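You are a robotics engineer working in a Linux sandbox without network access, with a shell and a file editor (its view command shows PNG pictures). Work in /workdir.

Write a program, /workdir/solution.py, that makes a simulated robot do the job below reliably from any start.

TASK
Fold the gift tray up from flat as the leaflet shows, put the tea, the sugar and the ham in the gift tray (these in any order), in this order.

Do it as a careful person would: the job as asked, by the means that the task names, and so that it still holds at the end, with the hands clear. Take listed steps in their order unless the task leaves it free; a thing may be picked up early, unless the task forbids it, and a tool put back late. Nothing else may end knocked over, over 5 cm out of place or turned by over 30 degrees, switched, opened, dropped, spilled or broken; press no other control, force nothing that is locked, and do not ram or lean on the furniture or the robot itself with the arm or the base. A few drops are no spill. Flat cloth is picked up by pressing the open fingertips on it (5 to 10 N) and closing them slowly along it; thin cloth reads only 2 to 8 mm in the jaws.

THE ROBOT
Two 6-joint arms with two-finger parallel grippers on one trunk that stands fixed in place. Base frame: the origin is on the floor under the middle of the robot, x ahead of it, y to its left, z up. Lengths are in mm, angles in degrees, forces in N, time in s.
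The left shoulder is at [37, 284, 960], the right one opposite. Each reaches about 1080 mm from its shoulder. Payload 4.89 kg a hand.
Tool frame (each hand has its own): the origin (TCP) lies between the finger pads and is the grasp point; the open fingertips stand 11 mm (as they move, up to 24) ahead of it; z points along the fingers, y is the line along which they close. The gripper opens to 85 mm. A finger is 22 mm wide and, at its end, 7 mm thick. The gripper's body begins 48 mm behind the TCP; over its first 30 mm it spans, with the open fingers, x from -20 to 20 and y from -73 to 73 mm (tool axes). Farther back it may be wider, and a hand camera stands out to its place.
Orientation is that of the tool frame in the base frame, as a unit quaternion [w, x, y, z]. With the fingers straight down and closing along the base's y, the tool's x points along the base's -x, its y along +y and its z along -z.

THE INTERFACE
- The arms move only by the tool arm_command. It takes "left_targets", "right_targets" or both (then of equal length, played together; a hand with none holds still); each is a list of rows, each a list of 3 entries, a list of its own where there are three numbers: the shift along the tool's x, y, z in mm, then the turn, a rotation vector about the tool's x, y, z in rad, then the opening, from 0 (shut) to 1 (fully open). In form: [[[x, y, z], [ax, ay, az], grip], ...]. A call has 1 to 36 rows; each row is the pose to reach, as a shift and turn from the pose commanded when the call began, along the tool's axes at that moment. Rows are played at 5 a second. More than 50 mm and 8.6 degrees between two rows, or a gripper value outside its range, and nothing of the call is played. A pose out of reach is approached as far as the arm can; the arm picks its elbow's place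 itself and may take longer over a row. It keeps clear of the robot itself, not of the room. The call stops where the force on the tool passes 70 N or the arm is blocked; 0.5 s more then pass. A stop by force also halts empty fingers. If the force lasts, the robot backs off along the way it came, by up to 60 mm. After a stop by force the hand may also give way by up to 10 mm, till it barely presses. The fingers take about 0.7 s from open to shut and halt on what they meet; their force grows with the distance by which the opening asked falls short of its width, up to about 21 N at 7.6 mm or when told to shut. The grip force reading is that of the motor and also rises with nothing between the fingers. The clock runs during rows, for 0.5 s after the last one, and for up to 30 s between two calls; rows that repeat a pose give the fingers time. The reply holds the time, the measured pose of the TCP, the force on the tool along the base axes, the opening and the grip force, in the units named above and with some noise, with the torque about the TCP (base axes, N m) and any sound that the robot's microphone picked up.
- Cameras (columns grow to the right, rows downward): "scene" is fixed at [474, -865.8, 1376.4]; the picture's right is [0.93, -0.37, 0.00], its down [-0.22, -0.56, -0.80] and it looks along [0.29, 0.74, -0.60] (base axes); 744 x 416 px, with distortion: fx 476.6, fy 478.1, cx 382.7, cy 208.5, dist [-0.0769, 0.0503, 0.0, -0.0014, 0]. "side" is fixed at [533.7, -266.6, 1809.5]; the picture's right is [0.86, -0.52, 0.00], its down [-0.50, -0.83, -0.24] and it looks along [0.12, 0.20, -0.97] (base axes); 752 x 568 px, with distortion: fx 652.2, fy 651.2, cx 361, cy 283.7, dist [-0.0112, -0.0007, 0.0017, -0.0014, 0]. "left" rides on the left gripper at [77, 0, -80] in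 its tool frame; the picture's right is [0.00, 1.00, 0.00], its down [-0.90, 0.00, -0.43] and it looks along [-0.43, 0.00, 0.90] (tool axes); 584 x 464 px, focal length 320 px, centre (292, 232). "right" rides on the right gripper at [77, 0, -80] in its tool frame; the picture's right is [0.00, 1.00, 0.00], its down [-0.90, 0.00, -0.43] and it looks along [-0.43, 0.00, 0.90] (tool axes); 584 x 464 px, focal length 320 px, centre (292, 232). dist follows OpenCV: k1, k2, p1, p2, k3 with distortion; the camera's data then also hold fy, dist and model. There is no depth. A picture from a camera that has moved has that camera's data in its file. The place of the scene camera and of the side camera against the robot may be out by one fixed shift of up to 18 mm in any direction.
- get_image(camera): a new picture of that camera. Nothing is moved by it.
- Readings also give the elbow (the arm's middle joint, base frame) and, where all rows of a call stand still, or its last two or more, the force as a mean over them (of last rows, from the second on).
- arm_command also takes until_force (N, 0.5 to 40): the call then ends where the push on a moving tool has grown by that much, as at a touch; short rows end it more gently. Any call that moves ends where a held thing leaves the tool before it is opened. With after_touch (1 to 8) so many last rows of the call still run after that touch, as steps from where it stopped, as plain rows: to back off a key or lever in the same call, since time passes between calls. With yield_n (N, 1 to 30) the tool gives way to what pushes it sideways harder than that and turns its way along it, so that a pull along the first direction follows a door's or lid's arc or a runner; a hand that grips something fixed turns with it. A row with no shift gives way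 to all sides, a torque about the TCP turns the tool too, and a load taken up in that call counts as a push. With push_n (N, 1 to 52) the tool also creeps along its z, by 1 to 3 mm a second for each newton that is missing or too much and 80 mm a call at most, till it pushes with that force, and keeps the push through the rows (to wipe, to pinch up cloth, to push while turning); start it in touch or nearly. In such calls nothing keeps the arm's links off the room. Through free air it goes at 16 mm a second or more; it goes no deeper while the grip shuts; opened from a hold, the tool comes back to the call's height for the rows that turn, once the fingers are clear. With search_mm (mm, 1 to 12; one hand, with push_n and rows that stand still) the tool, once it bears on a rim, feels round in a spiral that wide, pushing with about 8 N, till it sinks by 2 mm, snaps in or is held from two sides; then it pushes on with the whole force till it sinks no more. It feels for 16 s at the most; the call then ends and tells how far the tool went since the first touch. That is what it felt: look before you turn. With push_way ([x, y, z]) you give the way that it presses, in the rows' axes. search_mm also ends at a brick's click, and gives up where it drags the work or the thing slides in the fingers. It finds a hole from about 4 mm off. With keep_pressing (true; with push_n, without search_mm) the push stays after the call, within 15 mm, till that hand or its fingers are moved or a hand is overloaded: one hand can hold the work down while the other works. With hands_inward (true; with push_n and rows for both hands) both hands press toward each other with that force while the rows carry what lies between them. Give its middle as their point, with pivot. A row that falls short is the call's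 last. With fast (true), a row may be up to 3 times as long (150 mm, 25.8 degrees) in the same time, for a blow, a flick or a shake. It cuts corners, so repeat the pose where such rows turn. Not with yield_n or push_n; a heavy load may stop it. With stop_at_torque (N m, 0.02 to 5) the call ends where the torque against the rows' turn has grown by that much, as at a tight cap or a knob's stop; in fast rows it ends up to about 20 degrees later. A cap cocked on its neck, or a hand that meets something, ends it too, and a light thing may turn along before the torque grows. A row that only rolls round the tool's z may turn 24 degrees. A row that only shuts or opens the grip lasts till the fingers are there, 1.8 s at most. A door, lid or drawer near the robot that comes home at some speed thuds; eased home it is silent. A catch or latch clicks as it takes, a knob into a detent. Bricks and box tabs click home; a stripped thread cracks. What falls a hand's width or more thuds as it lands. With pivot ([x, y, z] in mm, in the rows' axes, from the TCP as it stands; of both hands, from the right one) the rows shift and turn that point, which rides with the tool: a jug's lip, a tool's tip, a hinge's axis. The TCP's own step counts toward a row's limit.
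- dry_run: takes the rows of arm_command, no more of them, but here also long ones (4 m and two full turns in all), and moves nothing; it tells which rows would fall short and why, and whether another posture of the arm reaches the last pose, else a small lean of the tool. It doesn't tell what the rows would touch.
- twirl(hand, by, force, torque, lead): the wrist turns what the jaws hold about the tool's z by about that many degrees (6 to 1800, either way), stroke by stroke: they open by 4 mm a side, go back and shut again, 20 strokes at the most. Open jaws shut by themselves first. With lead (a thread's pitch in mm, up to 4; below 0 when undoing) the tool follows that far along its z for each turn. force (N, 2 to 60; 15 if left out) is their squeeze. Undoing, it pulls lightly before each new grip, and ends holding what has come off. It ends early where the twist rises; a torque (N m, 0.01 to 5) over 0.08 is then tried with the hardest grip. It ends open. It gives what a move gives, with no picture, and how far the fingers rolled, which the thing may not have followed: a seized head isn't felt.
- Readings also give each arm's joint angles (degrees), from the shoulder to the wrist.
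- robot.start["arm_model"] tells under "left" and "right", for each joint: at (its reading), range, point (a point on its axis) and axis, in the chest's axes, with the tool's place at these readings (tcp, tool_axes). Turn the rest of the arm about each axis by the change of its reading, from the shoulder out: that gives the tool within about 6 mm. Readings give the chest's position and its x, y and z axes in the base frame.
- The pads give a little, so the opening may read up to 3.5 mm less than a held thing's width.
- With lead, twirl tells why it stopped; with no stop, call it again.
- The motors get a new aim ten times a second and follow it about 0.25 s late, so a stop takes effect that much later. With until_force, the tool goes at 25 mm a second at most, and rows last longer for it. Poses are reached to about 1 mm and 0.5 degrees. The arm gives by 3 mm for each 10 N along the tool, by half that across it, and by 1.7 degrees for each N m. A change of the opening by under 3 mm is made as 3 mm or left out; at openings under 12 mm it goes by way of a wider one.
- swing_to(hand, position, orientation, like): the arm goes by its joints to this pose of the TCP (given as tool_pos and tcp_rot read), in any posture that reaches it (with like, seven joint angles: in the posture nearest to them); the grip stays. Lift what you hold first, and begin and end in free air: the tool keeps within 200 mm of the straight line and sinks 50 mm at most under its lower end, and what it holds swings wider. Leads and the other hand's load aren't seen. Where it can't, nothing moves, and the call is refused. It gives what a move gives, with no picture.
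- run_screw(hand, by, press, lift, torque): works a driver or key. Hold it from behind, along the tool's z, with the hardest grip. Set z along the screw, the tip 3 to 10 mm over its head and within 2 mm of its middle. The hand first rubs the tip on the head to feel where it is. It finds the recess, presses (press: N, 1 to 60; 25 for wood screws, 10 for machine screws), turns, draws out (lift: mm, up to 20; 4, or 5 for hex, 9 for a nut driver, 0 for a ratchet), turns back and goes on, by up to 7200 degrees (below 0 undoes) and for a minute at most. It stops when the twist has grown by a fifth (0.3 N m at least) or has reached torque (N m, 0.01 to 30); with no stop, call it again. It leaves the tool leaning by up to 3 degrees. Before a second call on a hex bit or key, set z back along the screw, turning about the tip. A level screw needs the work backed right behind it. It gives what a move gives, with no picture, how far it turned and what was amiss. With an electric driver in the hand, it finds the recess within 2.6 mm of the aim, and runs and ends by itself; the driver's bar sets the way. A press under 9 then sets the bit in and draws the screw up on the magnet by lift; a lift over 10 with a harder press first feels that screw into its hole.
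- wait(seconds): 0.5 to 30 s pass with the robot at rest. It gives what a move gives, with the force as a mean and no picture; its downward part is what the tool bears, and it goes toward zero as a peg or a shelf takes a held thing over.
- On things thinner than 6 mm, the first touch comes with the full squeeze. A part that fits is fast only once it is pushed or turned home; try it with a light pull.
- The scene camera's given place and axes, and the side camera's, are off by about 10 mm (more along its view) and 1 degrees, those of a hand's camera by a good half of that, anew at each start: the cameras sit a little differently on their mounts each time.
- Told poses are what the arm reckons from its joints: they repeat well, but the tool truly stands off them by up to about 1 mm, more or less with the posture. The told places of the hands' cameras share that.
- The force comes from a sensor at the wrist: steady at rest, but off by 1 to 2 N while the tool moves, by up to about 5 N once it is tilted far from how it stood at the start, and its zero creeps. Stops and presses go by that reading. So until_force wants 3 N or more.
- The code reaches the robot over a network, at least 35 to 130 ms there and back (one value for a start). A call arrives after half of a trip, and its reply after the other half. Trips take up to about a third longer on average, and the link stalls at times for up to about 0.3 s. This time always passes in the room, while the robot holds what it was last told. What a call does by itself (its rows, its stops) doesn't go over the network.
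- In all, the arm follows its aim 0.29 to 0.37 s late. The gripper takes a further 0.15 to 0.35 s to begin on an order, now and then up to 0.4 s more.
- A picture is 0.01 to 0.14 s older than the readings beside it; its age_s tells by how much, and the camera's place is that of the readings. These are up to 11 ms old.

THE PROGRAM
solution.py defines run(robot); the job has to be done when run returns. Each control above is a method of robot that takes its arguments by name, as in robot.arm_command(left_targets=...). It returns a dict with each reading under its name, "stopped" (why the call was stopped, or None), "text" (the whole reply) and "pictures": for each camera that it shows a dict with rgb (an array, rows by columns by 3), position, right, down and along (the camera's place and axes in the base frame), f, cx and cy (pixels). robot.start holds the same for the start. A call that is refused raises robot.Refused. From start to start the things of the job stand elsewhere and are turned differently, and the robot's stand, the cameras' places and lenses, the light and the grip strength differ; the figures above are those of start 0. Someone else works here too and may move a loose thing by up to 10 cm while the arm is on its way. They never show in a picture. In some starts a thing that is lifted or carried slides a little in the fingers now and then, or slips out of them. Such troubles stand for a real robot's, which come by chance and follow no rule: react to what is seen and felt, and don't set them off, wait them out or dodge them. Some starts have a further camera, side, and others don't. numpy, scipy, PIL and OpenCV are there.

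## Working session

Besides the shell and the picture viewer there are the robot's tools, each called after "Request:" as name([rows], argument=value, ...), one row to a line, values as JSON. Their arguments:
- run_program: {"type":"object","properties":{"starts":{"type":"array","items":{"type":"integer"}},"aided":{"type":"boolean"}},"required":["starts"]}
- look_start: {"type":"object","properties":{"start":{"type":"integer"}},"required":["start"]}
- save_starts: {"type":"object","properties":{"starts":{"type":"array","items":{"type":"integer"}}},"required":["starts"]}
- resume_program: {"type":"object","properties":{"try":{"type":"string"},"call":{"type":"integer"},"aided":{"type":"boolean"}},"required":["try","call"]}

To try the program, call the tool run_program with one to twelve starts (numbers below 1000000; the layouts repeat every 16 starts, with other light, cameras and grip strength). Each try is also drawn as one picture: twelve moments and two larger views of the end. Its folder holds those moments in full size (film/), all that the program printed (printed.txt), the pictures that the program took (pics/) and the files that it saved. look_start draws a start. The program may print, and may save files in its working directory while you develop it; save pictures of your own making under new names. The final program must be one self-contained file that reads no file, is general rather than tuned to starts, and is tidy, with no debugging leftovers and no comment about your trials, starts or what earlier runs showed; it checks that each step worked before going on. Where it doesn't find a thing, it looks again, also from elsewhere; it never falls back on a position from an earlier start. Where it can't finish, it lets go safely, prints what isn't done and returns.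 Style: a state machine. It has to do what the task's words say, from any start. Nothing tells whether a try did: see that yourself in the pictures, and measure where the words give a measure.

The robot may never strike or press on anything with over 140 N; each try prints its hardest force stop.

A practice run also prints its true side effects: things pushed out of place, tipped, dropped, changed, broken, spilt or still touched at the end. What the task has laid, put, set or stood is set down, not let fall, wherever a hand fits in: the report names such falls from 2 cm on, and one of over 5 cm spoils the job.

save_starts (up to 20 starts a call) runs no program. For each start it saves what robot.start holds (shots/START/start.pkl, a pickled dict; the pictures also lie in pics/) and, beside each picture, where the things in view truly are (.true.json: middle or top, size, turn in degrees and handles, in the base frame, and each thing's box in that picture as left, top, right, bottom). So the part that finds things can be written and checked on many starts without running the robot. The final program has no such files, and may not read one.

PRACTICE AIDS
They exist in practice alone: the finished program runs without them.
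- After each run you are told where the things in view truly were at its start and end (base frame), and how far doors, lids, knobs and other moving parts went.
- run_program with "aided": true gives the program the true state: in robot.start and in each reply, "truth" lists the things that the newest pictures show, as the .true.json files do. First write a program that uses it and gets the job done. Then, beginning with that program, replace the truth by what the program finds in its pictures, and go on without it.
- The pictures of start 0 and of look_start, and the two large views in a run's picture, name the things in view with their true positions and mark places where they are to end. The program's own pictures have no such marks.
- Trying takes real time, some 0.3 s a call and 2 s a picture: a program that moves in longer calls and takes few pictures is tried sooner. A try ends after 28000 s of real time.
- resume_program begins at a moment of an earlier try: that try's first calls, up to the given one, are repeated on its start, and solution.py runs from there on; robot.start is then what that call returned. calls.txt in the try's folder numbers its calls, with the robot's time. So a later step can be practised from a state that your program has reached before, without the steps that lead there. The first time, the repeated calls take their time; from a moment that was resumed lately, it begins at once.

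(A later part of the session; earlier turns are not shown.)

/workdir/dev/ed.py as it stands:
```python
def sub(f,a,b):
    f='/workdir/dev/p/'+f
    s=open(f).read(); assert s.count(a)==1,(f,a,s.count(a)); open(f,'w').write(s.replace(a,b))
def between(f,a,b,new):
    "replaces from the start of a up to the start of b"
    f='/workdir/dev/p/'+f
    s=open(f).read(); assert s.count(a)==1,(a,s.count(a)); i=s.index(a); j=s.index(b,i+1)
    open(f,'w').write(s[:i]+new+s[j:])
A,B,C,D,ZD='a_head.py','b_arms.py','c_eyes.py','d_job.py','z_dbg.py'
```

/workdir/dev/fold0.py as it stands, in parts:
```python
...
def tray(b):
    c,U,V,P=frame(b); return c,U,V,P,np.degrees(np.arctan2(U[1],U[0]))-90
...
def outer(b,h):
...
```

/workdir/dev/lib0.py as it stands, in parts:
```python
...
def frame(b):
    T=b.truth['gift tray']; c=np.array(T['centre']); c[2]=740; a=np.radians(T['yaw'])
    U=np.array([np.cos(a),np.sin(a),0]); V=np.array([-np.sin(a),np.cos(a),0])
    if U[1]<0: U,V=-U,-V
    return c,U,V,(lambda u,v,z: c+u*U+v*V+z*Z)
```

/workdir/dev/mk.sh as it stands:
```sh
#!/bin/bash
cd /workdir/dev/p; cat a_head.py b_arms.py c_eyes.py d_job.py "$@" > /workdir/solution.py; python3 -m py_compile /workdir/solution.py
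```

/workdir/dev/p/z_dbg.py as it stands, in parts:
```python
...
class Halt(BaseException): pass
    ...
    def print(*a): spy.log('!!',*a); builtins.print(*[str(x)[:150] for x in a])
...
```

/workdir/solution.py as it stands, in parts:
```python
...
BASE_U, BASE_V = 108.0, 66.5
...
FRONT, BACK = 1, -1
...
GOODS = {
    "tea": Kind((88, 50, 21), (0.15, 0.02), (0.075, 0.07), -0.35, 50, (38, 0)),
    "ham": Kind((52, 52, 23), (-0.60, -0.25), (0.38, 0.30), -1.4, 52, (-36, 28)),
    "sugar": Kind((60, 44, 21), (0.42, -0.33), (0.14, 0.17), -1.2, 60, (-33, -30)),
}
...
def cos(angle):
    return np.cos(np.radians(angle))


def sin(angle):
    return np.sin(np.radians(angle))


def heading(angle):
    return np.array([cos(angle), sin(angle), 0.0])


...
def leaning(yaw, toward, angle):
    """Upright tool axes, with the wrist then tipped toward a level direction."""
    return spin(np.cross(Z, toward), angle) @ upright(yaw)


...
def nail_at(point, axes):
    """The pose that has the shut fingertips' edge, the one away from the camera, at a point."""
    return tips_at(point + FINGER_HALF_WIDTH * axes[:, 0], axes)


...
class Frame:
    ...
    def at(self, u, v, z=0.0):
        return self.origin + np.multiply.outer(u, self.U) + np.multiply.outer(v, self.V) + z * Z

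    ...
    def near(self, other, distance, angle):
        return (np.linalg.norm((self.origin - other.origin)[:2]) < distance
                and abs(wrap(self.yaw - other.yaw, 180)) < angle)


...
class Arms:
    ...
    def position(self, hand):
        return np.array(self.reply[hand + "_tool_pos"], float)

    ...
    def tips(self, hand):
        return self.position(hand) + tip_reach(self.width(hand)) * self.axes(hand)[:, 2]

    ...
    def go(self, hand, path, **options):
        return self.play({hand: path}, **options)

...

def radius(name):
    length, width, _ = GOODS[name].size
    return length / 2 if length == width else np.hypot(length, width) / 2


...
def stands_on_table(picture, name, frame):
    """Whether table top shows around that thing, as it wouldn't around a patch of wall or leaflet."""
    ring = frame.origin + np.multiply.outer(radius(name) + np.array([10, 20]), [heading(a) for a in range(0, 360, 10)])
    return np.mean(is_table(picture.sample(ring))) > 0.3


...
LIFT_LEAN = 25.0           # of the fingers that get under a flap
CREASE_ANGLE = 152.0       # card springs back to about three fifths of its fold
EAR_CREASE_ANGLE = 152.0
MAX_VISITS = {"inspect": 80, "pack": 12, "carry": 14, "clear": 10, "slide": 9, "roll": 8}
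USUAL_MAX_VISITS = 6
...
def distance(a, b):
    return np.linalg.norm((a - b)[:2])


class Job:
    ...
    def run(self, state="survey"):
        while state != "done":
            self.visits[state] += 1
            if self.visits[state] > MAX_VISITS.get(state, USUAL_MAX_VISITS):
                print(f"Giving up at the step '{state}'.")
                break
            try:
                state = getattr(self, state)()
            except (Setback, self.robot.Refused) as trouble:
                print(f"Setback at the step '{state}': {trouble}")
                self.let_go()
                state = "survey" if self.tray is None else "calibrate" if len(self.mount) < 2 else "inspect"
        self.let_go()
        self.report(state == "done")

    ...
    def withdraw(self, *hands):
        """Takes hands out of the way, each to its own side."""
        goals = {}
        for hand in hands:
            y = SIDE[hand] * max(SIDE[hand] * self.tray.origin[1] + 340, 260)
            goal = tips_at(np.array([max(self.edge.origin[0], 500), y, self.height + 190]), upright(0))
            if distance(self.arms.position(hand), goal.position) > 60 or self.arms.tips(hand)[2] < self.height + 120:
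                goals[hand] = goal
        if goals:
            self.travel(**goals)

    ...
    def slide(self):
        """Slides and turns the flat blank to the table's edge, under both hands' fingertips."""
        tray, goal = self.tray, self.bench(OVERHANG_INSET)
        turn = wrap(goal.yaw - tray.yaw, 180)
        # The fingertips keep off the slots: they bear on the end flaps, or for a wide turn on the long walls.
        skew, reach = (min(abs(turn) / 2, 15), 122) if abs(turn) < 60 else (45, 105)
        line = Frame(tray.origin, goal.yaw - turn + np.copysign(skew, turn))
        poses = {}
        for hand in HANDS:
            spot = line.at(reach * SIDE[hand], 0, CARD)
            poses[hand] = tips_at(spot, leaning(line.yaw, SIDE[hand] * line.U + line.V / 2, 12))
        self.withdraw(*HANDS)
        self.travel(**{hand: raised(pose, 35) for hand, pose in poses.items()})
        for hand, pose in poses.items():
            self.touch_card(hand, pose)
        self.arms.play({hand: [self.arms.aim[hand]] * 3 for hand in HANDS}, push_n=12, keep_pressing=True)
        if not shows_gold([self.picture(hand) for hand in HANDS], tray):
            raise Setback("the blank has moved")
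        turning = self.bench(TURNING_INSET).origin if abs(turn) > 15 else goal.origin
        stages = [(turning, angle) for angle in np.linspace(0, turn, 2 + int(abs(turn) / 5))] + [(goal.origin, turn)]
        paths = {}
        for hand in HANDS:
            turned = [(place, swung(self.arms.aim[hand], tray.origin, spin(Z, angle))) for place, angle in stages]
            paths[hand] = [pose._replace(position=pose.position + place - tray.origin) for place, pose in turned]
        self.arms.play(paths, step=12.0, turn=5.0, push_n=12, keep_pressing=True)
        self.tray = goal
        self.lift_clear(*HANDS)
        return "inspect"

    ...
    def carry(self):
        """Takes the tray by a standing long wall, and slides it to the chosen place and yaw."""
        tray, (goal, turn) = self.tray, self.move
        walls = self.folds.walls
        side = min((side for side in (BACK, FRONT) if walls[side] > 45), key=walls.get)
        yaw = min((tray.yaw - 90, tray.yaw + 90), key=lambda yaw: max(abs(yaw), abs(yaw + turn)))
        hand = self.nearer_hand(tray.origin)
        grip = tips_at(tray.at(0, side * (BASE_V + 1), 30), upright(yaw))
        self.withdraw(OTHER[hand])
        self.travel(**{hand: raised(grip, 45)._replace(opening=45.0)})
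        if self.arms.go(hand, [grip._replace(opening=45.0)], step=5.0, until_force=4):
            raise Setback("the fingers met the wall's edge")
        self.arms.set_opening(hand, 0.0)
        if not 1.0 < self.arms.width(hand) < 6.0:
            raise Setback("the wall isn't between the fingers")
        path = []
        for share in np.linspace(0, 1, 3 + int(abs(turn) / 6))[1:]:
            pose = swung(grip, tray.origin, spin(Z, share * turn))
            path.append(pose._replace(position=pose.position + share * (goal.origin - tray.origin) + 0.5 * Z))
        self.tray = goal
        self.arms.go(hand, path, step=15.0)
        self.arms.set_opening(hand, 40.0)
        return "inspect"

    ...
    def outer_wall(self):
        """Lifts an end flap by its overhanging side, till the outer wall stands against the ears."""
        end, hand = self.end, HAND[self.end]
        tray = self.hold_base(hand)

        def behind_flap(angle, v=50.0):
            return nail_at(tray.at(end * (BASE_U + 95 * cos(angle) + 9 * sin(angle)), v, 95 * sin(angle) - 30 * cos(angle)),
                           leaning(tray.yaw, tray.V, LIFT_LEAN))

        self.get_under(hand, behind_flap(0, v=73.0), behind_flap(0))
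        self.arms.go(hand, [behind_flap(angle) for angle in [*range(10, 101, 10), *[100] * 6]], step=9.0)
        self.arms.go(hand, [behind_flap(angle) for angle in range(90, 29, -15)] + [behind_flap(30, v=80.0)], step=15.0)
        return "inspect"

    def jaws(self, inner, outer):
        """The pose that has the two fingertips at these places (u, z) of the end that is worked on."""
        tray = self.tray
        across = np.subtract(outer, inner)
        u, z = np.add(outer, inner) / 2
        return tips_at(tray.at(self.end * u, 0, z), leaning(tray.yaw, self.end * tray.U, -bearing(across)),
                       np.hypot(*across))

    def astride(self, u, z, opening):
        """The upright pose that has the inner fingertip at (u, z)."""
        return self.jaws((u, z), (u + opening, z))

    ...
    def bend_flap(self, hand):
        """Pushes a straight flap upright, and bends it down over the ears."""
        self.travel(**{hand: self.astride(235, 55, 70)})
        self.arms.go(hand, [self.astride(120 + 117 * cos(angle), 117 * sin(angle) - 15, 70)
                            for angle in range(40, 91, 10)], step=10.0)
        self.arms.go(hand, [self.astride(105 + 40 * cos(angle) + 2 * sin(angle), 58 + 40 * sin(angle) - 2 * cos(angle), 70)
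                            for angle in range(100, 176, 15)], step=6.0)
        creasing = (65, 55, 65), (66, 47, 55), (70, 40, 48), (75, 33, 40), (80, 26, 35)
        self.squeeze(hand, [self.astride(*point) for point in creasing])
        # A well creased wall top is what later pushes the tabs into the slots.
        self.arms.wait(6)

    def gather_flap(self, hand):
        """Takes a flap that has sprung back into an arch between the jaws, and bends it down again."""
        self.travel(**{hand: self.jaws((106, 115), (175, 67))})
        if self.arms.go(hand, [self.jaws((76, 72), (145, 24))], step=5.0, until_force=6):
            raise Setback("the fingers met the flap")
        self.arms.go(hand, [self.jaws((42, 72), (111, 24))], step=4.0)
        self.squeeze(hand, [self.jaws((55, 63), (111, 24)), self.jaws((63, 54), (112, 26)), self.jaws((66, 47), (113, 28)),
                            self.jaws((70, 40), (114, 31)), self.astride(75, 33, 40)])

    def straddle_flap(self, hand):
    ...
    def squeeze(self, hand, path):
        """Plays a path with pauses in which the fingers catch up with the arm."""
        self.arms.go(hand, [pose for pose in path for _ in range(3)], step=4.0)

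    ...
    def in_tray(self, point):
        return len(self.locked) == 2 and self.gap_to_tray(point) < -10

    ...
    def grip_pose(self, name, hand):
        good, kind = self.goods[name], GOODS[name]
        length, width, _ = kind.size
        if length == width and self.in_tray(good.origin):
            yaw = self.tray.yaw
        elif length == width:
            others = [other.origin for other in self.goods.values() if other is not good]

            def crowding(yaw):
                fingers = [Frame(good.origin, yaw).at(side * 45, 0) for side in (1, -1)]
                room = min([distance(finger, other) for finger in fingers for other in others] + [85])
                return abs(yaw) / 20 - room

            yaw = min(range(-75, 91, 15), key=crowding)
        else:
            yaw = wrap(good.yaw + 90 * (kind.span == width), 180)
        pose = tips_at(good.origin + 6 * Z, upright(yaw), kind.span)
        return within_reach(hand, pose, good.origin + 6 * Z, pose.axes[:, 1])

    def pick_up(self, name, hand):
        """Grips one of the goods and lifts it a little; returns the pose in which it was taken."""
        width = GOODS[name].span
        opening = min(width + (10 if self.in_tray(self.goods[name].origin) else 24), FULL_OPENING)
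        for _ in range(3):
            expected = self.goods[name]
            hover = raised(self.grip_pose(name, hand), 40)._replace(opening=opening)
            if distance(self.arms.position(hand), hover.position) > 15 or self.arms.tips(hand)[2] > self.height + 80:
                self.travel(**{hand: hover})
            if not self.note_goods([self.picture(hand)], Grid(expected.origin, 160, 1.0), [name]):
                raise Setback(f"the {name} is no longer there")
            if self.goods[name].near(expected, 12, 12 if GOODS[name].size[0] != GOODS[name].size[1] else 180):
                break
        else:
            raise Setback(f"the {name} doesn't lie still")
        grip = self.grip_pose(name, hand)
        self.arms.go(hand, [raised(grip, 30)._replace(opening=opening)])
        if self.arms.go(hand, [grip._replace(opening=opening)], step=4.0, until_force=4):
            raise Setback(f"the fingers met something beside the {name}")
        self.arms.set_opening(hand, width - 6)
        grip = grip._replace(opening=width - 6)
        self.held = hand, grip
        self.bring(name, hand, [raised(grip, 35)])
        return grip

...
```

```bash
cd /workdir/dev; python3 - <<'E'
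from ed import *
sub(C,"""    ring = frame.origin + np.multiply.outer(radius(name) + np.array([10, 20]), [heading(a) for a in range(0, 360, 10)])
""","""    circle = [heading(angle) for angle in range(0, 360, 10)]
    ring = frame.origin + np.multiply.outer(radius(name) + np.array([10, 20]), circle)
""")
sub(D,"""            if distance(self.arms.position(hand), goal.position) > 60 or self.arms.tips(hand)[2] < self.height + 120:
""","""            low = self.arms.tips(hand)[2] < self.height + 120
            if low or distance(self.arms.position(hand), goal.position) > 60:
""")
sub(D,"""        stages = [(turning, angle) for angle in np.linspace(0, turn, 2 + int(abs(turn) / 5))] + [(goal.origin, turn)]
""","""        stages = [(turning, angle) for angle in np.linspace(0, turn, 2 + int(abs(turn) / 5))]
        stages.append((goal.origin, turn))
""")
sub(D,"""            return nail_at(tray.at(end * (BASE_U + 95 * cos(angle) + 9 * sin(angle)), v, 95 * sin(angle) - 30 * cos(angle)),
                           leaning(tray.yaw, tray.V, LIFT_LEAN))
""","""            u, z = BASE_U + 95 * cos(angle) + 9 * sin(angle), 95 * sin(angle) - 30 * cos(angle)
            return nail_at(tray.at(end * u, v, z), leaning(tray.yaw, tray.V, LIFT_LEAN))
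""")
sub(D,"""        self.arms.go(hand, [behind_flap(angle) for angle in range(90, 29, -15)] + [behind_flap(30, v=80.0)], step=15.0)
""","""        self.arms.go(hand, [behind_flap(angle) for angle in range(90, 29, -15)] + [behind_flap(30, v=80.0)],
                     step=15.0)
""")
sub(D,"""        self.arms.go(hand, [self.astride(105 + 40 * cos(angle) + 2 * sin(angle), 58 + 40 * sin(angle) - 2 * cos(angle), 70)
                            for angle in range(100, 176, 15)], step=6.0)
""","""        arc = [(105 + 40 * cos(angle) + 2 * sin(angle), 58 + 40 * sin(angle) - 2 * cos(angle))
               for angle in range(100, 176, 15)]
        self.arms.go(hand, [self.astride(u, z, 70) for u, z in arc], step=6.0)
""")
sub(D,"""        self.squeeze(hand, [self.jaws((55, 63), (111, 24)), self.jaws((63, 54), (112, 26)), self.jaws((66, 47), (113, 28)),
                            self.jaws((70, 40), (114, 31)), self.astride(75, 33, 40)])
""","""        inner, outer = [(55, 63), (63, 54), (66, 47), (70, 40)], [(111, 24), (112, 26), (113, 28), (114, 31)]
        self.squeeze(hand, [*map(self.jaws, inner, outer), self.astride(75, 33, 40)])
""")
sub(D,"""            if self.goods[name].near(expected, 12, 12 if GOODS[name].size[0] != GOODS[name].size[1] else 180):
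""","""            if self.goods[name].near(expected, 12, 180 if is_round(name) else 12):
""")
sub(D,"""            if distance(self.arms.position(hand), hover.position) > 15 or self.arms.tips(hand)[2] > self.height + 80:
""","""            high = self.arms.tips(hand)[2] > self.height + 80
            if high or distance(self.arms.position(hand), hover.position) > 15:
""")
sub(C,"""def radius(name):
    length, width, _ = GOODS[name].size
    return length / 2 if length == width else np.hypot(length, width) / 2
""","""def is_round(name):
    return GOODS[name].size[0] == GOODS[name].size[1]


def radius(name):
    length, width, _ = GOODS[name].size
    return length / 2 if is_round(name) else np.hypot(length, width) / 2
""")
sub(D,"""        length, width, _ = kind.size
        if length == width and self.in_tray(good.origin):
            yaw = self.tray.yaw
        elif length == width:
""","""        if is_round(name) and self.in_tray(good.origin):
            yaw = self.tray.yaw
        elif is_round(name):
""")
sub(D,"(kind.span == width), 180)","(kind.span == kind.size[1]), 180)")
sub(D,"EAR_CREASE_ANGLE = 152.0\n","")
sub(D,"EAR_CREASE_ANGLE","CREASE_ANGLE")
sub(D,"if walls[side] > 45), key=walls.get)","if walls[side] > 45), key=walls.get, default=BACK)")
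sub(D,"except (Setback, self.robot.Refused) as trouble:\n                print(f\"Setback","except (Setback, ValueError, self.robot.Refused) as trouble:\n                print(f\"Setback")
E
cd ..; dev/mk.sh z_dbg.py; awk 'length>116 {print FILENAME": "FNR": "length}' dev/p/[a-d]_*.py; grep -n "ValueError" solution.py
```

```text
720:            except (Setback, ValueError, self.robot.Refused) as trouble:
```

Request:
run_program(starts=[32,34,36,38,41,44], aided=true)

```text
start 32: the program ran to its end; ended at 778 s after 354 calls; force stops 0; side effects: none; picture: runs/050_start32/film.png
truly, at the start (base frame, mm): gift tray middle [741.0, -61.0, 741.0], turned -134.0 degrees; tea middle [703.0, 298.0, 750.0], turned -124.0 degrees; gift tray inside top [744.0, -64.0, 743.0], turned -134.0 degrees; sugar middle [787.0, -511.0, 750.0], turned 52.0 degrees; ham middle [892.0, -293.0, 751.0], turned -105.0 degrees; gift tray front wall middle [674.0, 4.0, 741.0], turned to 0.0 degrees (shut 90.0, open 0.0); gift tray right front ear middle [581.0, -93.0, 741.0], turned to 0.0 degrees (shut 90.0, open 0.0); gift tray left front ear middle [768.0, 100.0, 741.0], turned to 0.0 degrees (shut 90.0, open 0.0); gift tray right inner wall middle [604.0, -203.0, 741.0], turned to 0.0 degrees (shut 90.0, open 0.0); gift tray right wall top middle [625.0, -181.0, 741.0], turned to 0.0 degrees (shut 90.0, open 0.0); gift tray right outer wall middle [647.0, -159.0, 741.0], turned to 0.0 degrees (shut 90.0, open 0.0); gift tray left outer wall middle [836.0, 37.0, 741.0], turned to 0.0 degrees (shut 90.0, open 0.0); gift tray right back ear middle [714.0, -222.0, 741.0], turned to 0.0 degrees (shut 90.0, open 0.0); gift tray left wall top middle [857.0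, 59.0, 741.0], turned to 0.0 degrees (shut 90.0, open 0.0); gift tray left inner wall middle [878.0, 81.0, 741.0], turned to 0.0 degrees (shut 90.0, open 0.0); gift tray back wall middle [809.0, -127.0, 741.0], turned to 0.0 degrees (shut 90.0, open 0.0)
truly, at the end (base frame, mm): gift tray middle [697.0, 1.0, 741.0], turned 90.0 degrees; tea middle [696.0, 41.0, 753.0], turned -176.0 degrees; gift tray inside top [693.0, 1.0, 743.0], turned 90.0 degrees; sugar middle [728.0, -31.0, 753.0], turned 91.0 degrees; ham middle [671.0, -33.0, 754.0], turned -105.0 degrees; gift tray left wall top middle [697.0, -104.0, 796.0], turned to 94.7 degrees (shut 90.0, open 0.0); gift tray left back ear middle [660.0, -104.0, 768.0], turned to 89.6 degrees (shut 90.0, open 0.0); gift tray right wall top middle [697.0, 106.0, 796.0], turned to 94.5 degrees (shut 90.0, open 0.0); gift tray right back ear middle [659.0, 106.0, 768.0], turned to 89.6 degrees (shut 90.0, open 0.0); gift tray left outer wall middle [697.0, -107.0, 769.0], turned to 89.5 degrees (shut 90.0, open 0.0); gift tray right outer wall middle [697.0, 110.0, 769.0], turned to 89.5 degrees (shut 90.0, open 0.0); gift tray left inner wall middle [697.0, -100.0, 769.0], turned to 84.5 degrees (shut 90.0, open 0.0); gift tray right inner wall middle [697.0, 103.0, 769.0], turned to 84.7 degrees (shut 90.0, open 0.0); gift tray left front ear middle [734.0, -104.0, 768.0], turned to 89.6 degrees (shut 90.0, open 0.0); gift tray right front ear middle [734.0, 106.0, 768.0], turned to 89.6 degrees (shut 90.0, open 0.0); gift tray back wall middle [630.0, 1.0, 769.0], turned to 89.5 degrees (shut 90.0, open 0.0)
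truly, parts that move: gift tray front wall turns from 90 (shut) to 0 (open) degrees: 0 at the start, 0 to 154.3 on the way, 89.4 at the end; gift tray right front ear turns from 90 (shut) to 0 (open) degrees: 0 at the start, -57.3 to 145.7 on the way, 89.6 at the end; gift tray left front ear turns from 90 (shut) to 0 (open) degrees: 0 at the start, -57.3 to 153.7 on the way, 89.6 at the end; gift tray right inner wall turns from 90 (shut) to 0 (open) degrees: 0 at the start, 0 to 98.7 on the way, 84.7 at the end; gift tray right wall top turns from 90 (shut) to 0 (open) degrees: 0 at the start, 0 to 98.9 on the way, 94.5 at the end; gift tray right outer wall turns from 90 (shut) to 0 (open) degrees: 0 at the start, 0 to 90.5 on the way, 89.5 at the end; gift tray left outer wall turns from 90 (shut) to 0 (open) degrees: 0 at the start, 0 to 90.5 on the way, 89.5 at the end; gift tray right back ear turns from 90 (shut) to 0 (open) degrees: 0 at the start, -57.2 to 159 on the way, 89.6 at the end
The gift tray is folded, and the tea, the sugar and the ham are in it.

start 34: the program ran to its end; ended at 732 s after 339 calls; force stops 0; side effects: none; picture: runs/050_start34/film.png
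truly, at the start (base frame, mm): gift tray middle [803.0, -60.0, 741.0], turned 113.0 degrees; tea middle [761.0, 326.0, 750.0], turned 170.0 degrees; gift tray inside top [799.0, -62.0, 743.0], turned 113.0 degrees; sugar middle [685.0, -358.0, 750.0], turned -177.0 degrees; ham middle [913.0, -384.0, 751.0], turned 45.0 degrees; gift tray left back ear middle [770.0, -220.0, 741.0], turned to 0.0 degrees (shut 90.0, open 0.0); gift tray right back ear middle [665.0, 27.0, 741.0], turned to 0.0 degrees (shut 90.0, open 0.0); gift tray back wall middle [716.0, -97.0, 741.0], turned to 0.0 degrees (shut 90.0, open 0.0); gift tray right inner wall middle [726.0, 121.0, 741.0], turned to 0.0 degrees (shut 90.0, open 0.0); gift tray right wall top middle [738.0, 93.0, 741.0], turned to 0.0 degrees (shut 90.0, open 0.0); gift tray right outer wall middle [750.0, 65.0, 741.0], turned to 0.0 degrees (shut 90.0, open 0.0); gift tray left outer wall middle [856.0, -186.0, 741.0], turned to 0.0 degrees (shut 90.0, open 0.0); gift tray left wall top middle [868.0, -214.0, 741.0], turned to 0.0 degrees (shut 90.0, open 0.0); gift tray left inner wall middle [880.0, -242.0, 741.0], turned to 0.0 degrees (shut 90.0, open 0.0); gift tray right front ear middle [836.0, 100.0, 741.0], turned to 0.0 degrees (shut 90.0, open 0.0)
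truly, at the end (base frame, mm): gift tray middle [698.0, -1.0, 741.0], turned -91.0 degrees; tea middle [696.0, 39.0, 753.0], turned 179.0 degrees; gift tray inside top [702.0, -1.0, 743.0], turned -91.0 degrees; sugar middle [729.0, -34.0, 753.0], turned -88.0 degrees; ham middle [672.0, -36.0, 754.0], turned 44.0 degrees; gift tray right wall top middle [696.0, -106.0, 796.0], turned to 94.2 degrees (shut 90.0, open 0.0); gift tray left wall top middle [700.0, 104.0, 796.0], turned to 94.7 degrees (shut 90.0, open 0.0); gift tray left front ear middle [663.0, 105.0, 768.0], turned to 89.6 degrees (shut 90.0, open 0.0); gift tray right front ear middle [659.0, -106.0, 768.0], turned to 89.6 degrees (shut 90.0, open 0.0); gift tray right outer wall middle [696.0, -110.0, 769.0], turned to 89.5 degrees (shut 90.0, open 0.0); gift tray left outer wall middle [700.0, 107.0, 769.0], turned to 89.5 degrees (shut 90.0, open 0.0); gift tray right inner wall middle [696.0, -103.0, 769.0], turned to 85.1 degrees (shut 90.0, open 0.0); gift tray left inner wall middle [700.0, 100.0, 769.0], turned to 84.6 degrees (shut 90.0, open 0.0); gift tray right back ear middle [733.0, -107.0, 768.0], turned to 89.6 degrees (shut 90.0, open 0.0); gift tray left back ear middle [737.0, 103.0, 768.0], turned to 89.6 degrees (shut 90.0, open 0.0); gift tray front wall middle [631.0, 0.0, 769.0], turned to 89.8 degrees (shut 90.0, open 0.0)
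truly, parts that move: gift tray left back ear turns from 90 (shut) to 0 (open) degrees: 0 at the start, -59.6 to 151.7 on the way, 89.6 at the end; gift tray right back ear turns from 90 (shut) to 0 (open) degrees: 0 at the start, -59.6 to 151.3 on the way, 89.6 at the end; gift tray back wall turns from 90 (shut) to 0 (open) degrees: 0 at the start, 0 to 155 on the way, 89.6 at the end; gift tray right inner wall turns from 90 (shut) to 0 (open) degrees: 0 at the start, 0 to 102.9 on the way, 85.1 at the end; gift tray right wall top turns from 90 (shut) to 0 (open) degrees: 0 at the start, 0 to 98.9 on the way, 94.2 at the end; gift tray right outer wall turns from 90 (shut) to 0 (open) degrees: 0 at the start, 0 to 90.5 on the way, 89.5 at the end; gift tray left outer wall turns from 90 (shut) to 0 (open) degrees: 0 at the start, 0 to 90.5 on the way, 89.5 at the end; gift tray left wall top turns from 90 (shut) to 0 (open) degrees: 0 at the start, 0 to 98.9 on the way, 94.7 at the end
The gift tray is folded, and the tea, the sugar and the ham are in it.

start 36: the program ran to its end; ended at 76 s after 42 calls; force stops 0; side effects: none; picture: runs/050_start36/film.png
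truly, at the start (base frame, mm): gift tray middle [665.0, -2.0, 741.0], turned 91.0 degrees; tea middle [719.0, 278.0, 750.0], turned -90.0 degrees; gift tray inside top [661.0, -2.0, 743.0], turned 91.0 degrees; sugar middle [486.0, -193.0, 750.0], turned 22.0 degrees; ham middle [564.0, -348.0, 751.0], turned -120.0 degrees; gift tray right back ear middle [570.0, 131.0, 741.0], turned to 0.0 degrees (shut 90.0, open 0.0); gift tray left inner wall middle [667.0, -199.0, 741.0], turned to 0.0 degrees (shut 90.0, open 0.0); gift tray right wall top middle [663.0, 165.0, 741.0], turned to 0.0 degrees (shut 90.0, open 0.0); gift tray right outer wall middle [663.0, 134.0, 741.0], turned to 0.0 degrees (shut 90.0, open 0.0); gift tray right inner wall middle [662.0, 195.0, 741.0], turned to 0.0 degrees (shut 90.0, open 0.0); gift tray left wall top middle [667.0, -169.0, 741.0], turned to 0.0 degrees (shut 90.0, open 0.0); gift tray left outer wall middle [666.0, -138.0, 741.0], turned to 0.0 degrees (shut 90.0, open 0.0); gift tray back wall middle [570.0, -3.0, 741.0], turned to 0.0 degrees (shut 90.0, open 0.0); gift tray left back ear middle [574.0, -138.0, 741.0], turned to 0.0 degrees (shut 90.0, open 0.0); gift tray left front ear middle [759.0, -136.0, 741.0], turned to 0.0 degrees (shut 90.0, open 0.0); gift tray right front ear middle [756.0, 134.0, 741.0], turned to 0.0 degrees (shut 90.0, open 0.0)
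truly, at the end (base frame, mm): gift tray middle [665.0, -2.0, 741.0], turned 91.0 degrees; tea middle [719.0, 278.0, 750.0], turned -90.0 degrees; gift tray inside top [661.0, -2.0, 743.0], turned 91.0 degrees; sugar middle [486.0, -193.0, 750.0], turned 22.0 degrees; ham middle [564.0, -348.0, 751.0], turned -120.0 degrees; gift tray left back ear middle [574.0, -138.0, 741.0], turned to 0.0 degrees (shut 90.0, open 0.0); gift tray left inner wall middle [667.0, -199.0, 741.0], turned to 0.0 degrees (shut 90.0, open 0.0); gift tray right inner wall middle [662.0, 195.0, 741.0], turned to 0.0 degrees (shut 90.0, open 0.0); gift tray right back ear middle [570.0, 131.0, 741.0], turned to 0.0 degrees (shut 90.0, open 0.0); gift tray left wall top middle [667.0, -169.0, 741.0], turned to 0.0 degrees (shut 90.0, open 0.0); gift tray right wall top middle [663.0, 165.0, 741.0], turned to 0.0 degrees (shut 90.0, open 0.0); gift tray left outer wall middle [666.0, -138.0, 741.0], turned to 0.0 degrees (shut 90.0, open 0.0); gift tray right outer wall middle [663.0, 134.0, 741.0], turned to 0.0 degrees (shut 90.0, open 0.0); gift tray left front ear middle [759.0, -136.0, 741.0], turned to 0.0 degrees (shut 90.0, open 0.0); gift tray right front ear middle [756.0, 134.0, 741.0], turned to 0.0 degrees (shut 90.0, open 0.0); gift tray back wall middle [570.0, -3.0, 741.0], turned to 0.0 degrees (shut 90.0, open 0.0)
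truly, parts that move: gift tray right back ear turns from 90 (shut) to 0 (open) degrees: 0 at the start, 0 to 0 on the way, 0 at the end; gift tray left inner wall turns from 90 (shut) to 0 (open) degrees: 0 at the start, 0 to 0 on the way, 0 at the end; gift tray right wall top turns from 90 (shut) to 0 (open) degrees: 0 at the start, 0 to 0 on the way, 0 at the end; gift tray right outer wall turns from 90 (shut) to 0 (open) degrees: 0 at the start, 0 to 0 on the way, 0 at the end; gift tray right inner wall turns from 90 (shut) to 0 (open) degrees: 0 at the start, 0 to 0 on the way, 0 at the end; gift tray left wall top turns from 90 (shut) to 0 (open) degrees: 0 at the start, 0 to 0 on the way, 0 at the end; gift tray left outer wall turns from 90 (shut) to 0 (open) degrees: 0 at the start, 0 to 0 on the way, 0 at the end; gift tray back wall turns from 90 (shut) to 0 (open) degrees: 0 at the start, 0 to 0 on the way, 0 at the end
Setback at the step 'calibrate': a pose is out of reach
Setback at the step 'calibrate': a pose is out of reach
Setback at the step 'calibrate': a pose is out of reach
Setback at the step 'calibrate': a pose is out of reach
Setback at the step 'calibrate': a pose is out of reach
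Setback at the step 'calibrate': a pose is out of reach
Giving up at the step 'calibrate'.
Not done: the gift tray isn't fully folded.
Not done: the tea isn't in the gift tray.
Not done: the ham isn't in the gift tray.
Not done: the sugar isn't in the gift tray.

start 38: the program ran to its end; ended at 779 s after 366 calls; force stops 0; side effects: none; picture: runs/050_start38/film.png
truly, at the start (base frame, mm): gift tray middle [827.0, -89.0, 741.0], turned -108.0 degrees; tea middle [711.0, 207.0, 750.0], turned -121.0 degrees; gift tray inside top [830.0, -91.0, 743.0], turned -108.0 degrees; sugar middle [819.0, -440.0, 750.0], turned 140.0 degrees; ham middle [951.0, -384.0, 751.0], turned -62.0 degrees; gift tray right inner wall middle [766.0, -277.0, 741.0], turned to 0.0 degrees (shut 90.0, open 0.0); gift tray left front ear middle [780.0, 67.0, 741.0], turned to 0.0 degrees (shut 90.0, open 0.0); gift tray front wall middle [737.0, -60.0, 741.0], turned to 0.0 degrees (shut 90.0, open 0.0); gift tray right wall top middle [775.0, -248.0, 741.0], turned to 0.0 degrees (shut 90.0, open 0.0); gift tray right front ear middle [697.0, -189.0, 741.0], turned to 0.0 degrees (shut 90.0, open 0.0); gift tray right outer wall middle [785.0, -219.0, 741.0], turned to 0.0 degrees (shut 90.0, open 0.0)
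truly, at the end (base frame, mm): gift tray middle [694.0, 1.0, 741.0], turned 90.0 degrees; tea middle [694.0, 39.0, 753.0], turned -179.0 degrees; gift tray inside top [690.0, 1.0, 743.0], turned 90.0 degrees; sugar middle [726.0, -34.0, 753.0], turned 89.0 degrees; ham middle [674.0, -36.0, 754.0], turned -60.0 degrees; gift tray right wall top middle [694.0, 106.0, 796.0], turned to 94.7 degrees (shut 90.0, open 0.0); gift tray right back ear middle [657.0, 106.0, 768.0], turned to 89.6 degrees (shut 90.0, open 0.0); gift tray left wall top middle [695.0, -105.0, 796.0], turned to 94.4 degrees (shut 90.0, open 0.0); gift tray left back ear middle [658.0, -105.0, 768.0], turned to 89.6 degrees (shut 90.0, open 0.0); gift tray right outer wall middle [694.0, 109.0, 769.0], turned to 89.5 degrees (shut 90.0, open 0.0); gift tray left outer wall middle [695.0, -108.0, 769.0], turned to 89.5 degrees (shut 90.0, open 0.0); gift tray right inner wall middle [694.0, 102.0, 769.0], turned to 84.6 degrees (shut 90.0, open 0.0); gift tray left inner wall middle [695.0, -101.0, 769.0], turned to 84.8 degrees (shut 90.0, open 0.0); gift tray right front ear middle [731.0, 106.0, 768.0], turned to 89.6 degrees (shut 90.0, open 0.0); gift tray left front ear middle [732.0, -104.0, 768.0], turned to 89.6 degrees (shut 90.0, open 0.0); gift tray back wall middle [628.0, 0.0, 769.0], turned to 90.1 degrees (shut 90.0, open 0.0)
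truly, parts that move: gift tray right inner wall turns from 90 (shut) to 0 (open) degrees: 0 at the start, 0 to 100.8 on the way, 84.6 at the end; gift tray left front ear turns from 90 (shut) to 0 (open) degrees: 0 at the start, -60.8 to 153 on the way, 89.6 at the end; gift tray front wall turns from 90 (shut) to 0 (open) degrees: 0 at the start, 0 to 155.4 on the way, 89.5 at the end; gift tray right wall top turns from 90 (shut) to 0 (open) degrees: 0 at the start, 0 to 98.8 on the way, 94.7 at the end; gift tray right front ear turns from 90 (shut) to 0 (open) degrees: 0 at the start, -60.8 to 147.8 on the way, 89.6 at the end; gift tray right outer wall turns from 90 (shut) to 0 (open) degrees: 0 at the start, 0 to 90.5 on the way, 89.5 at the end; gift tray right back ear turns from 90 (shut) to 0 (open) degrees: 0 at the start, -62.2 to 159.9 on the way, 89.6 at the end; gift tray left inner wall turns from 90 (shut) to 0 (open) degrees: 0 at the start, 0 to 100.7 on the way, 84.8 at the end
The gift tray is folded, and the tea, the sugar and the ham are in it.

start 41: the program ran to its end; ended at 759 s after 356 calls; force stops 0; side effects: none; picture: runs/050_start41/film.png
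truly, at the start (base frame, mm): gift tray middle [739.0, 50.0, 741.0], turned -50.0 degrees; tea middle [860.0, 376.0, 750.0], turned -16.0 degrees; gift tray inside top [742.0, 52.0, 743.0], turned -50.0 degrees; sugar middle [714.0, -182.0, 750.0], turned -87.0 degrees; ham middle [811.0, -196.0, 751.0], turned -54.0 degrees; gift tray left back ear middle [723.0, 212.0, 741.0], turned to 0.0 degrees (shut 90.0, open 0.0); gift tray left inner wall middle [611.0, 200.0, 741.0], turned to 0.0 degrees (shut 90.0, open 0.0); gift tray left wall top middle [631.0, 177.0, 741.0], turned to 0.0 degrees (shut 90.0, open 0.0); gift tray left outer wall middle [651.0, 153.0, 741.0], turned to 0.0 degrees (shut 90.0, open 0.0); gift tray right front ear middle [756.0, -113.0, 741.0], turned to 0.0 degrees (shut 90.0, open 0.0); gift tray left front ear middle [581.0, 92.0, 741.0], turned to 0.0 degrees (shut 90.0, open 0.0); gift tray back wall middle [811.0, 111.0, 741.0], turned to 0.0 degrees (shut 90.0, open 0.0); gift tray front wall middle [668.0, -11.0, 741.0], turned to 0.0 degrees (shut 90.0, open 0.0); gift tray right wall top middle [847.0, -77.0, 741.0], turned to 0.0 degrees (shut 90.0, open 0.0); gift tray right inner wall middle [867.0, -101.0, 741.0], turned to 0.0 degrees (shut 90.0, open 0.0); gift tray right outer wall middle [827.0, -54.0, 741.0], turned to 0.0 degrees (shut 90.0, open 0.0)
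truly, at the end (base frame, mm): gift tray middle [696.0, 51.0, 741.0], turned 90.0 degrees; tea middle [694.0, 90.0, 753.0], turned 2.0 degrees; gift tray inside top [692.0, 51.0, 743.0], turned 90.0 degrees; sugar middle [726.0, 18.0, 753.0], turned -90.0 degrees; ham middle [673.0, 18.0, 754.0], turned -54.0 degrees; gift tray right wall top middle [696.0, 156.0, 796.0], turned to 94.6 degrees (shut 90.0, open 0.0); gift tray right back ear middle [659.0, 156.0, 768.0], turned to 89.6 degrees (shut 90.0, open 0.0); gift tray left wall top middle [696.0, -54.0, 796.0], turned to 94.2 degrees (shut 90.0, open 0.0); gift tray left back ear middle [659.0, -54.0, 768.0], turned to 89.6 degrees (shut 90.0, open 0.0); gift tray right outer wall middle [696.0, 160.0, 769.0], turned to 89.5 degrees (shut 90.0, open 0.0); gift tray left outer wall middle [696.0, -57.0, 769.0], turned to 89.5 degrees (shut 90.0, open 0.0); gift tray right inner wall middle [696.0, 153.0, 769.0], turned to 84.6 degrees (shut 90.0, open 0.0); gift tray left inner wall middle [696.0, -50.0, 769.0], turned to 85.1 degrees (shut 90.0, open 0.0); gift tray right front ear middle [733.0, 156.0, 768.0], turned to 89.6 degrees (shut 90.0, open 0.0); gift tray left front ear middle [733.0, -54.0, 768.0], turned to 89.6 degrees (shut 90.0, open 0.0); gift tray back wall middle [630.0, 51.0, 769.0], turned to 89.6 degrees (shut 90.0, open 0.0)
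truly, parts that move: gift tray left back ear turns from 90 (shut) to 0 (open) degrees: 0 at the start, -61.5 to 151.4 on the way, 89.6 at the end; gift tray left inner wall turns from 90 (shut) to 0 (open) degrees: 0 at the start, 0 to 100.7 on the way, 85.1 at the end; gift tray left wall top turns from 90 (shut) to 0 (open) degrees: 0 at the start, 0 to 98.7 on the way, 94.2 at the end; gift tray left outer wall turns from 90 (shut) to 0 (open) degrees: 0 at the start, 0 to 90.5 on the way, 89.5 at the end; gift tray right front ear turns from 90 (shut) to 0 (open) degrees: 0 at the start, -57.3 to 148.4 on the way, 89.6 at the end; gift tray left front ear turns from 90 (shut) to 0 (open) degrees: 0 at the start, -57.3 to 151.3 on the way, 89.6 at the end; gift tray back wall turns from 90 (shut) to 0 (open) degrees: 0 at the start, 0 to 155.6 on the way, 89.6 at the end; gift tray front wall turns from 90 (shut) to 0 (open) degrees: 0 at the start, 0 to 154.3 on the way, 89.6 at the end
The gift tray is folded, and the tea, the sugar and the ham are in it.

start 44: the program ran to its end; ended at 754 s after 359 calls; force stops 0; side effects: none; picture: runs/050_start44/film.png
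truly, at the start (base frame, mm): gift tray middle [563.0, 30.0, 741.0], turned 131.0 degrees; tea middle [655.0, 265.0, 750.0], turned -101.0 degrees; gift tray inside top [560.0, 28.0, 743.0], turned 131.0 degrees; sugar middle [641.0, -466.0, 750.0], turned 132.0 degrees; ham middle [546.0, -450.0, 751.0], turned 121.0 degrees; gift tray front wall middle [634.0, 92.0, 741.0], turned to 0.0 degrees (shut 90.0, open 0.0); gift tray right front ear middle [545.0, 193.0, 741.0], turned to 0.0 degrees (shut 90.0, open 0.0); gift tray right outer wall middle [474.0, 133.0, 741.0], turned to 0.0 degrees (shut 90.0, open 0.0); gift tray right wall top middle [454.0, 156.0, 741.0], turned to 0.0 degrees (shut 90.0, open 0.0); gift tray right inner wall middle [434.0, 179.0, 741.0], turned to 0.0 degrees (shut 90.0, open 0.0); gift tray left front ear middle [721.0, -11.0, 741.0], turned to 0.0 degrees (shut 90.0, open 0.0); gift tray back wall middle [492.0, -31.0, 741.0], turned to 0.0 degrees (shut 90.0, open 0.0); gift tray right back ear middle [405.0, 71.0, 741.0], turned to 0.0 degrees (shut 90.0, open 0.0); gift tray left outer wall middle [652.0, -73.0, 741.0], turned to 0.0 degrees (shut 90.0, open 0.0); gift tray left wall top middle [672.0, -96.0, 741.0], turned to 0.0 degrees (shut 90.0, open 0.0); gift tray left inner wall middle [692.0, -119.0, 741.0], turned to 0.0 degrees (shut 90.0, open 0.0)
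truly, at the end (base frame, mm): gift tray middle [545.0, 1.0, 741.0], turned -90.0 degrees; tea middle [550.0, 40.0, 753.0], turned -179.0 degrees; gift tray inside top [549.0, 1.0, 743.0], turned -90.0 degrees; sugar middle [576.0, -32.0, 753.0], turned 90.0 degrees; ham middle [516.0, -36.0, 754.0], turned 118.0 degrees; gift tray left wall top middle [545.0, 106.0, 796.0], turned to 94.6 degrees (shut 90.0, open 0.0); gift tray right wall top middle [545.0, -104.0, 796.0], turned to 94.4 degrees (shut 90.0, open 0.0); gift tray left outer wall middle [545.0, 110.0, 769.0], turned to 89.5 degrees (shut 90.0, open 0.0); gift tray left front ear middle [508.0, 106.0, 768.0], turned to 89.6 degrees (shut 90.0, open 0.0); gift tray right outer wall middle [545.0, -107.0, 769.0], turned to 89.5 degrees (shut 90.0, open 0.0); gift tray right front ear middle [508.0, -104.0, 768.0], turned to 89.6 degrees (shut 90.0, open 0.0); gift tray left inner wall middle [545.0, 102.0, 769.0], turned to 84.6 degrees (shut 90.0, open 0.0); gift tray right inner wall middle [545.0, -100.0, 769.0], turned to 84.9 degrees (shut 90.0, open 0.0); gift tray left back ear middle [582.0, 106.0, 768.0], turned to 89.6 degrees (shut 90.0, open 0.0); gift tray right back ear middle [582.0, -104.0, 768.0], turned to 89.6 degrees (shut 90.0, open 0.0); gift tray front wall middle [478.0, 1.0, 769.0], turned to 90.0 degrees (shut 90.0, open 0.0)
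truly, parts that move: gift tray front wall turns from 90 (shut) to 0 (open) degrees: 0 at the start, 0 to 153.1 on the way, 90 at the end; gift tray right front ear turns from 90 (shut) to 0 (open) degrees: 0 at the start, -53 to 154 on the way, 89.6 at the end; gift tray right outer wall turns from 90 (shut) to 0 (open) degrees: 0 at the start, 0 to 90.5 on the way, 89.5 at the end; gift tray right wall top turns from 90 (shut) to 0 (open) degrees: 0 at the start, 0 to 99.5 on the way, 94.4 at the end; gift tray right inner wall turns from 90 (shut) to 0 (open) degrees: 0 at the start, 0 to 99.7 on the way, 84.9 at the end; gift tray left front ear turns from 90 (shut) to 0 (open) degrees: 0 at the start, -53 to 156 on the way, 89.6 at the end; gift tray back wall turns from 90 (shut) to 0 (open) degrees: 0 at the start, 0 to 152.4 on the way, 89.4 at the end; gift tray right back ear turns from 90 (shut) to 0 (open) degrees: 0 at the start, -50.5 to 151.8 on the way, 89.6 at the end
Setback at the step 'pack': the ham is no longer there
The gift tray is folded, and the tea, the sugar and the ham are in it.
```

```bash
cd /workdir; cut -c1-330 runs/050_start36/log.txt | sed 's/ w [0-9-]* [0-9-]* |l.*//' | head -70
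```

```text
>> survey (after call 0)
    1 t2 l5 [ 499.7  230.7 1129.7] F[ 0.5 -0.3 -0.3] w0.0 r5 [ 499.6 -230.1 1130. ] F[0.2 0.2 0.3] w0.0  w 0 ? |l e 0 0 o 0 0 0 |r e 0 0 o 0 0 0 | 665 -2 741 91.0 
    2 picture left
    3 picture right
    4 t4 l5 [ 688.6  250.1 1130.6] F[ 0.6 -0.4 -0.1] w0.0 r5 [ 689.3 -249.3 1130.3] F[ 0.3  0.  -0.1] w0.0  w 0 ? |l e 0 0 o 0 0 0 |r e 0 0 o 0 0 0 | 665 -2 741 91.0 
    5 t6 l1 [ 691.3  249.8 1129.6] F[ 0.6 -0.3 -0.1] w0.0  w 0 ? |l e 0 0 o 0 0 0 |r e 0 0 o 0 0 0 | 665 -2 741 91.0 
    6 picture left
    7 picture right
== survey: tray [663.1   7.6 744.9] 0.0 edge 409 -0.2 u None    -> calibrate 
      truth w 0 ? |l e 0 0 o 0 0 0 |r e 0 0 o 0 0 0 | 665 -2 741 91.0 
>> calibrate (after call 7)
    8 t10 r7 [ 500.6 -331.9  958.3] F[0.  0.  0.4] w0.0  w 0 ? |l e 0 0 o 0 0 0 |r e 0 0 o 0 0 0 | 665 -2 741 91.0 
    9 t13 l7 [683.    8.7 994.4] F[-0.3 -0.3  0.6] w0.0 
    10 t14 l1 [680.4   6.9 994.3] F[0.5 0.1 0.3] w0.0 
    11 picture left
    12 t18 r12 [631.  -57.7 912.6] F[-1.  -1.3  0. ] w0.0  right hand out of reach, approached as far as the arm can: row 9 (row 9: the arm would meet the other arm; short by 28.0 mm and 0.0 degrees)
!! Setback at the step 'calibrate': a pose is out of reach
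    13 t21 l10 [501.1 340.4 959.5] F[ 0.1 -0.8  0.2] w0.0 r10 [ 500.9 -339.9  960.6] F[ 0.3 -0.1  0. ] w0.0 
    14 t22 l1 [500.5 340.  958.1] F[ 0.5 -0.5  0.2] w0.0 r1 [ 500.8 -340.9  958.4] F[ 0.3 -0.1  0.2] w0.0 
>> calibrate (after call 14)
    15 t25 r10 [676.5   0.4 993.9] F[0.  0.  0.4] w0.0 
    16 picture right
    17 t29 l12 [629.2  66.5 912.2] F[-2.2  2.8  0.5] w0.0  left hand out of reach, approached as far as the arm can: row 9 (row 9: the arm would meet the other arm; short by 31.0 mm and 0.0 degrees)
!! Setback at the step 'calibrate': a pose is out of reach
    18 t31 l10 [502.5 348.  962.8] F[0.5 0.1 0. ] w0.0 r10 [ 499.3 -332.5  959.4] F[0.  0.2 0.6] w0.0 
    19 t32 l1 [500.5 347.1 958.8] F[ 0.5 -0.1  0.8] w0.0 
>> calibrate (after call 19)
    20 t35 l10 [678.7   6.8 994.1] F[-0.1  0.1  0.3] w0.0 
    21 picture left
    22 t39 r12 [631.1 -58.3 913.4] F[-0.8  0.2  0.9] w0.0  right hand out of reach, approached as far as the arm can: row 9 (row 9: the arm would meet the other arm; short by 28.0 mm and 0.0 degrees)
!! Setback at the step 'calibrate': a pose is out of reach
    23 t42 l10 [500.6 340.  959.5] F[ 0.  -0.2 -0.5] w0.0 r10 [ 500.8 -340.6  960.5] F[0.  0.8 0.4] w0.0 
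    24 t43 r1 [ 500.5 -340.7  958.8] F[0.2 0.3 0.5] w0.0 
>> calibrate (after call 24)
    25 t45 r10 [676.1   0.3 993.7] F[ 0.2 -0.2  0.3] w0.0 
    26 t46 r1 [677.2  -0.6 994.6] F[0.1 0.5 0. ] w0.0 
    27 picture right
    28 t50 l12 [632.1  64.6 913.4] F[-3.1  4.2  1.5] w0.0  left hand out of reach, approached as far as the arm can: row 9 (row 9: the arm would meet the other arm; short by 28.0 mm and 0.0 degrees)
!! Setback at the step 'calibrate': a pose is out of reach
    29 t53 l10 [503.2 347.9 964.2] F[-0.1 -0.1 -0.1] w0.0 r10 [ 500.3 -332.9  959.2] F[0.4 0.4 0.3] w0.0 
    30 t54 l1 [499.9 346.9 958.7] F[0.1 0.  0.3] w0.0 
    31 t54 r1 [ 500.6 -333.9  957.9] F[ 0.4 -0.2  0.1] w0.0 
>> calibrate (after call 31)
    32 t57 l10 [677.7   6.7 993.6] F[0.  0.3 0. ] w0.0 
    33 picture left
    34 t61 r12 [631.5 -58.  913.8] F[-1.3 -2.  -0.1] w0.0  right hand out of reach, approached as far as the arm can: row 9 (row 9: the arm would meet the other arm; short by 28.0 mm and 0.0 degrees)
!! Setback at the step 'calibrate': a pose is out of reach
    35 t64 l10 [500.6 339.5 960. ] F[ 0.2 -0.4  0.1] w0.0 r10 [ 500.6 -341.6  960.8] F[0.  0.4 0.2] w0.0 
    36 t65 l1 [500.2 339.2 958.3] F[ 0.3 -0.7  0.1] w0.0 r1 [ 500.8 -340.3  958.9] F[ 0.3 -0.3  0.5] w0.0 
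>> calibrate (after call 36)
    37 t67 r10 [679.   -0.5 994.2] F[0.4 0.  0.2] w0.0 
    38 t68 r1 [676.9   0.2 995.3] F[0.2 0.  0.3] w0.0 
    39 picture right
    40 t72 l12 [630.6  65.4 911.6] F[-1.8  2.7  0.8] w0.0  left hand out of reach, approached as far as the arm can: row 9 (row 9: the arm would meet the other arm; short by 29.0 mm and 0.0 degrees)
!! Setback at the step 'calibrate': a pose is out of reach
    41 t75 l10 [501.6 347.7 962.9] F[-0.1 -0.5 -0.3] w0.0 r10 [ 501.1 -332.9  957. ] F[0.  0.3 0.2] w0.0 
    42 t76 l1 [499.6 347.  959. ] F[0.1 0.2 0.1] w0.0 r1 [ 500.4 -333.1  959.2] F[0.7 0.8 0. ] w0.0 
!! Giving up at the step 'calibrate'.
!! Not done: the gift tray isn't fully folded.
!! Not done: the tea isn't in the gift tray.
!! Not done: the ham isn't in the gift tray.
!! Not done: the sugar isn't in the gift tray.
```

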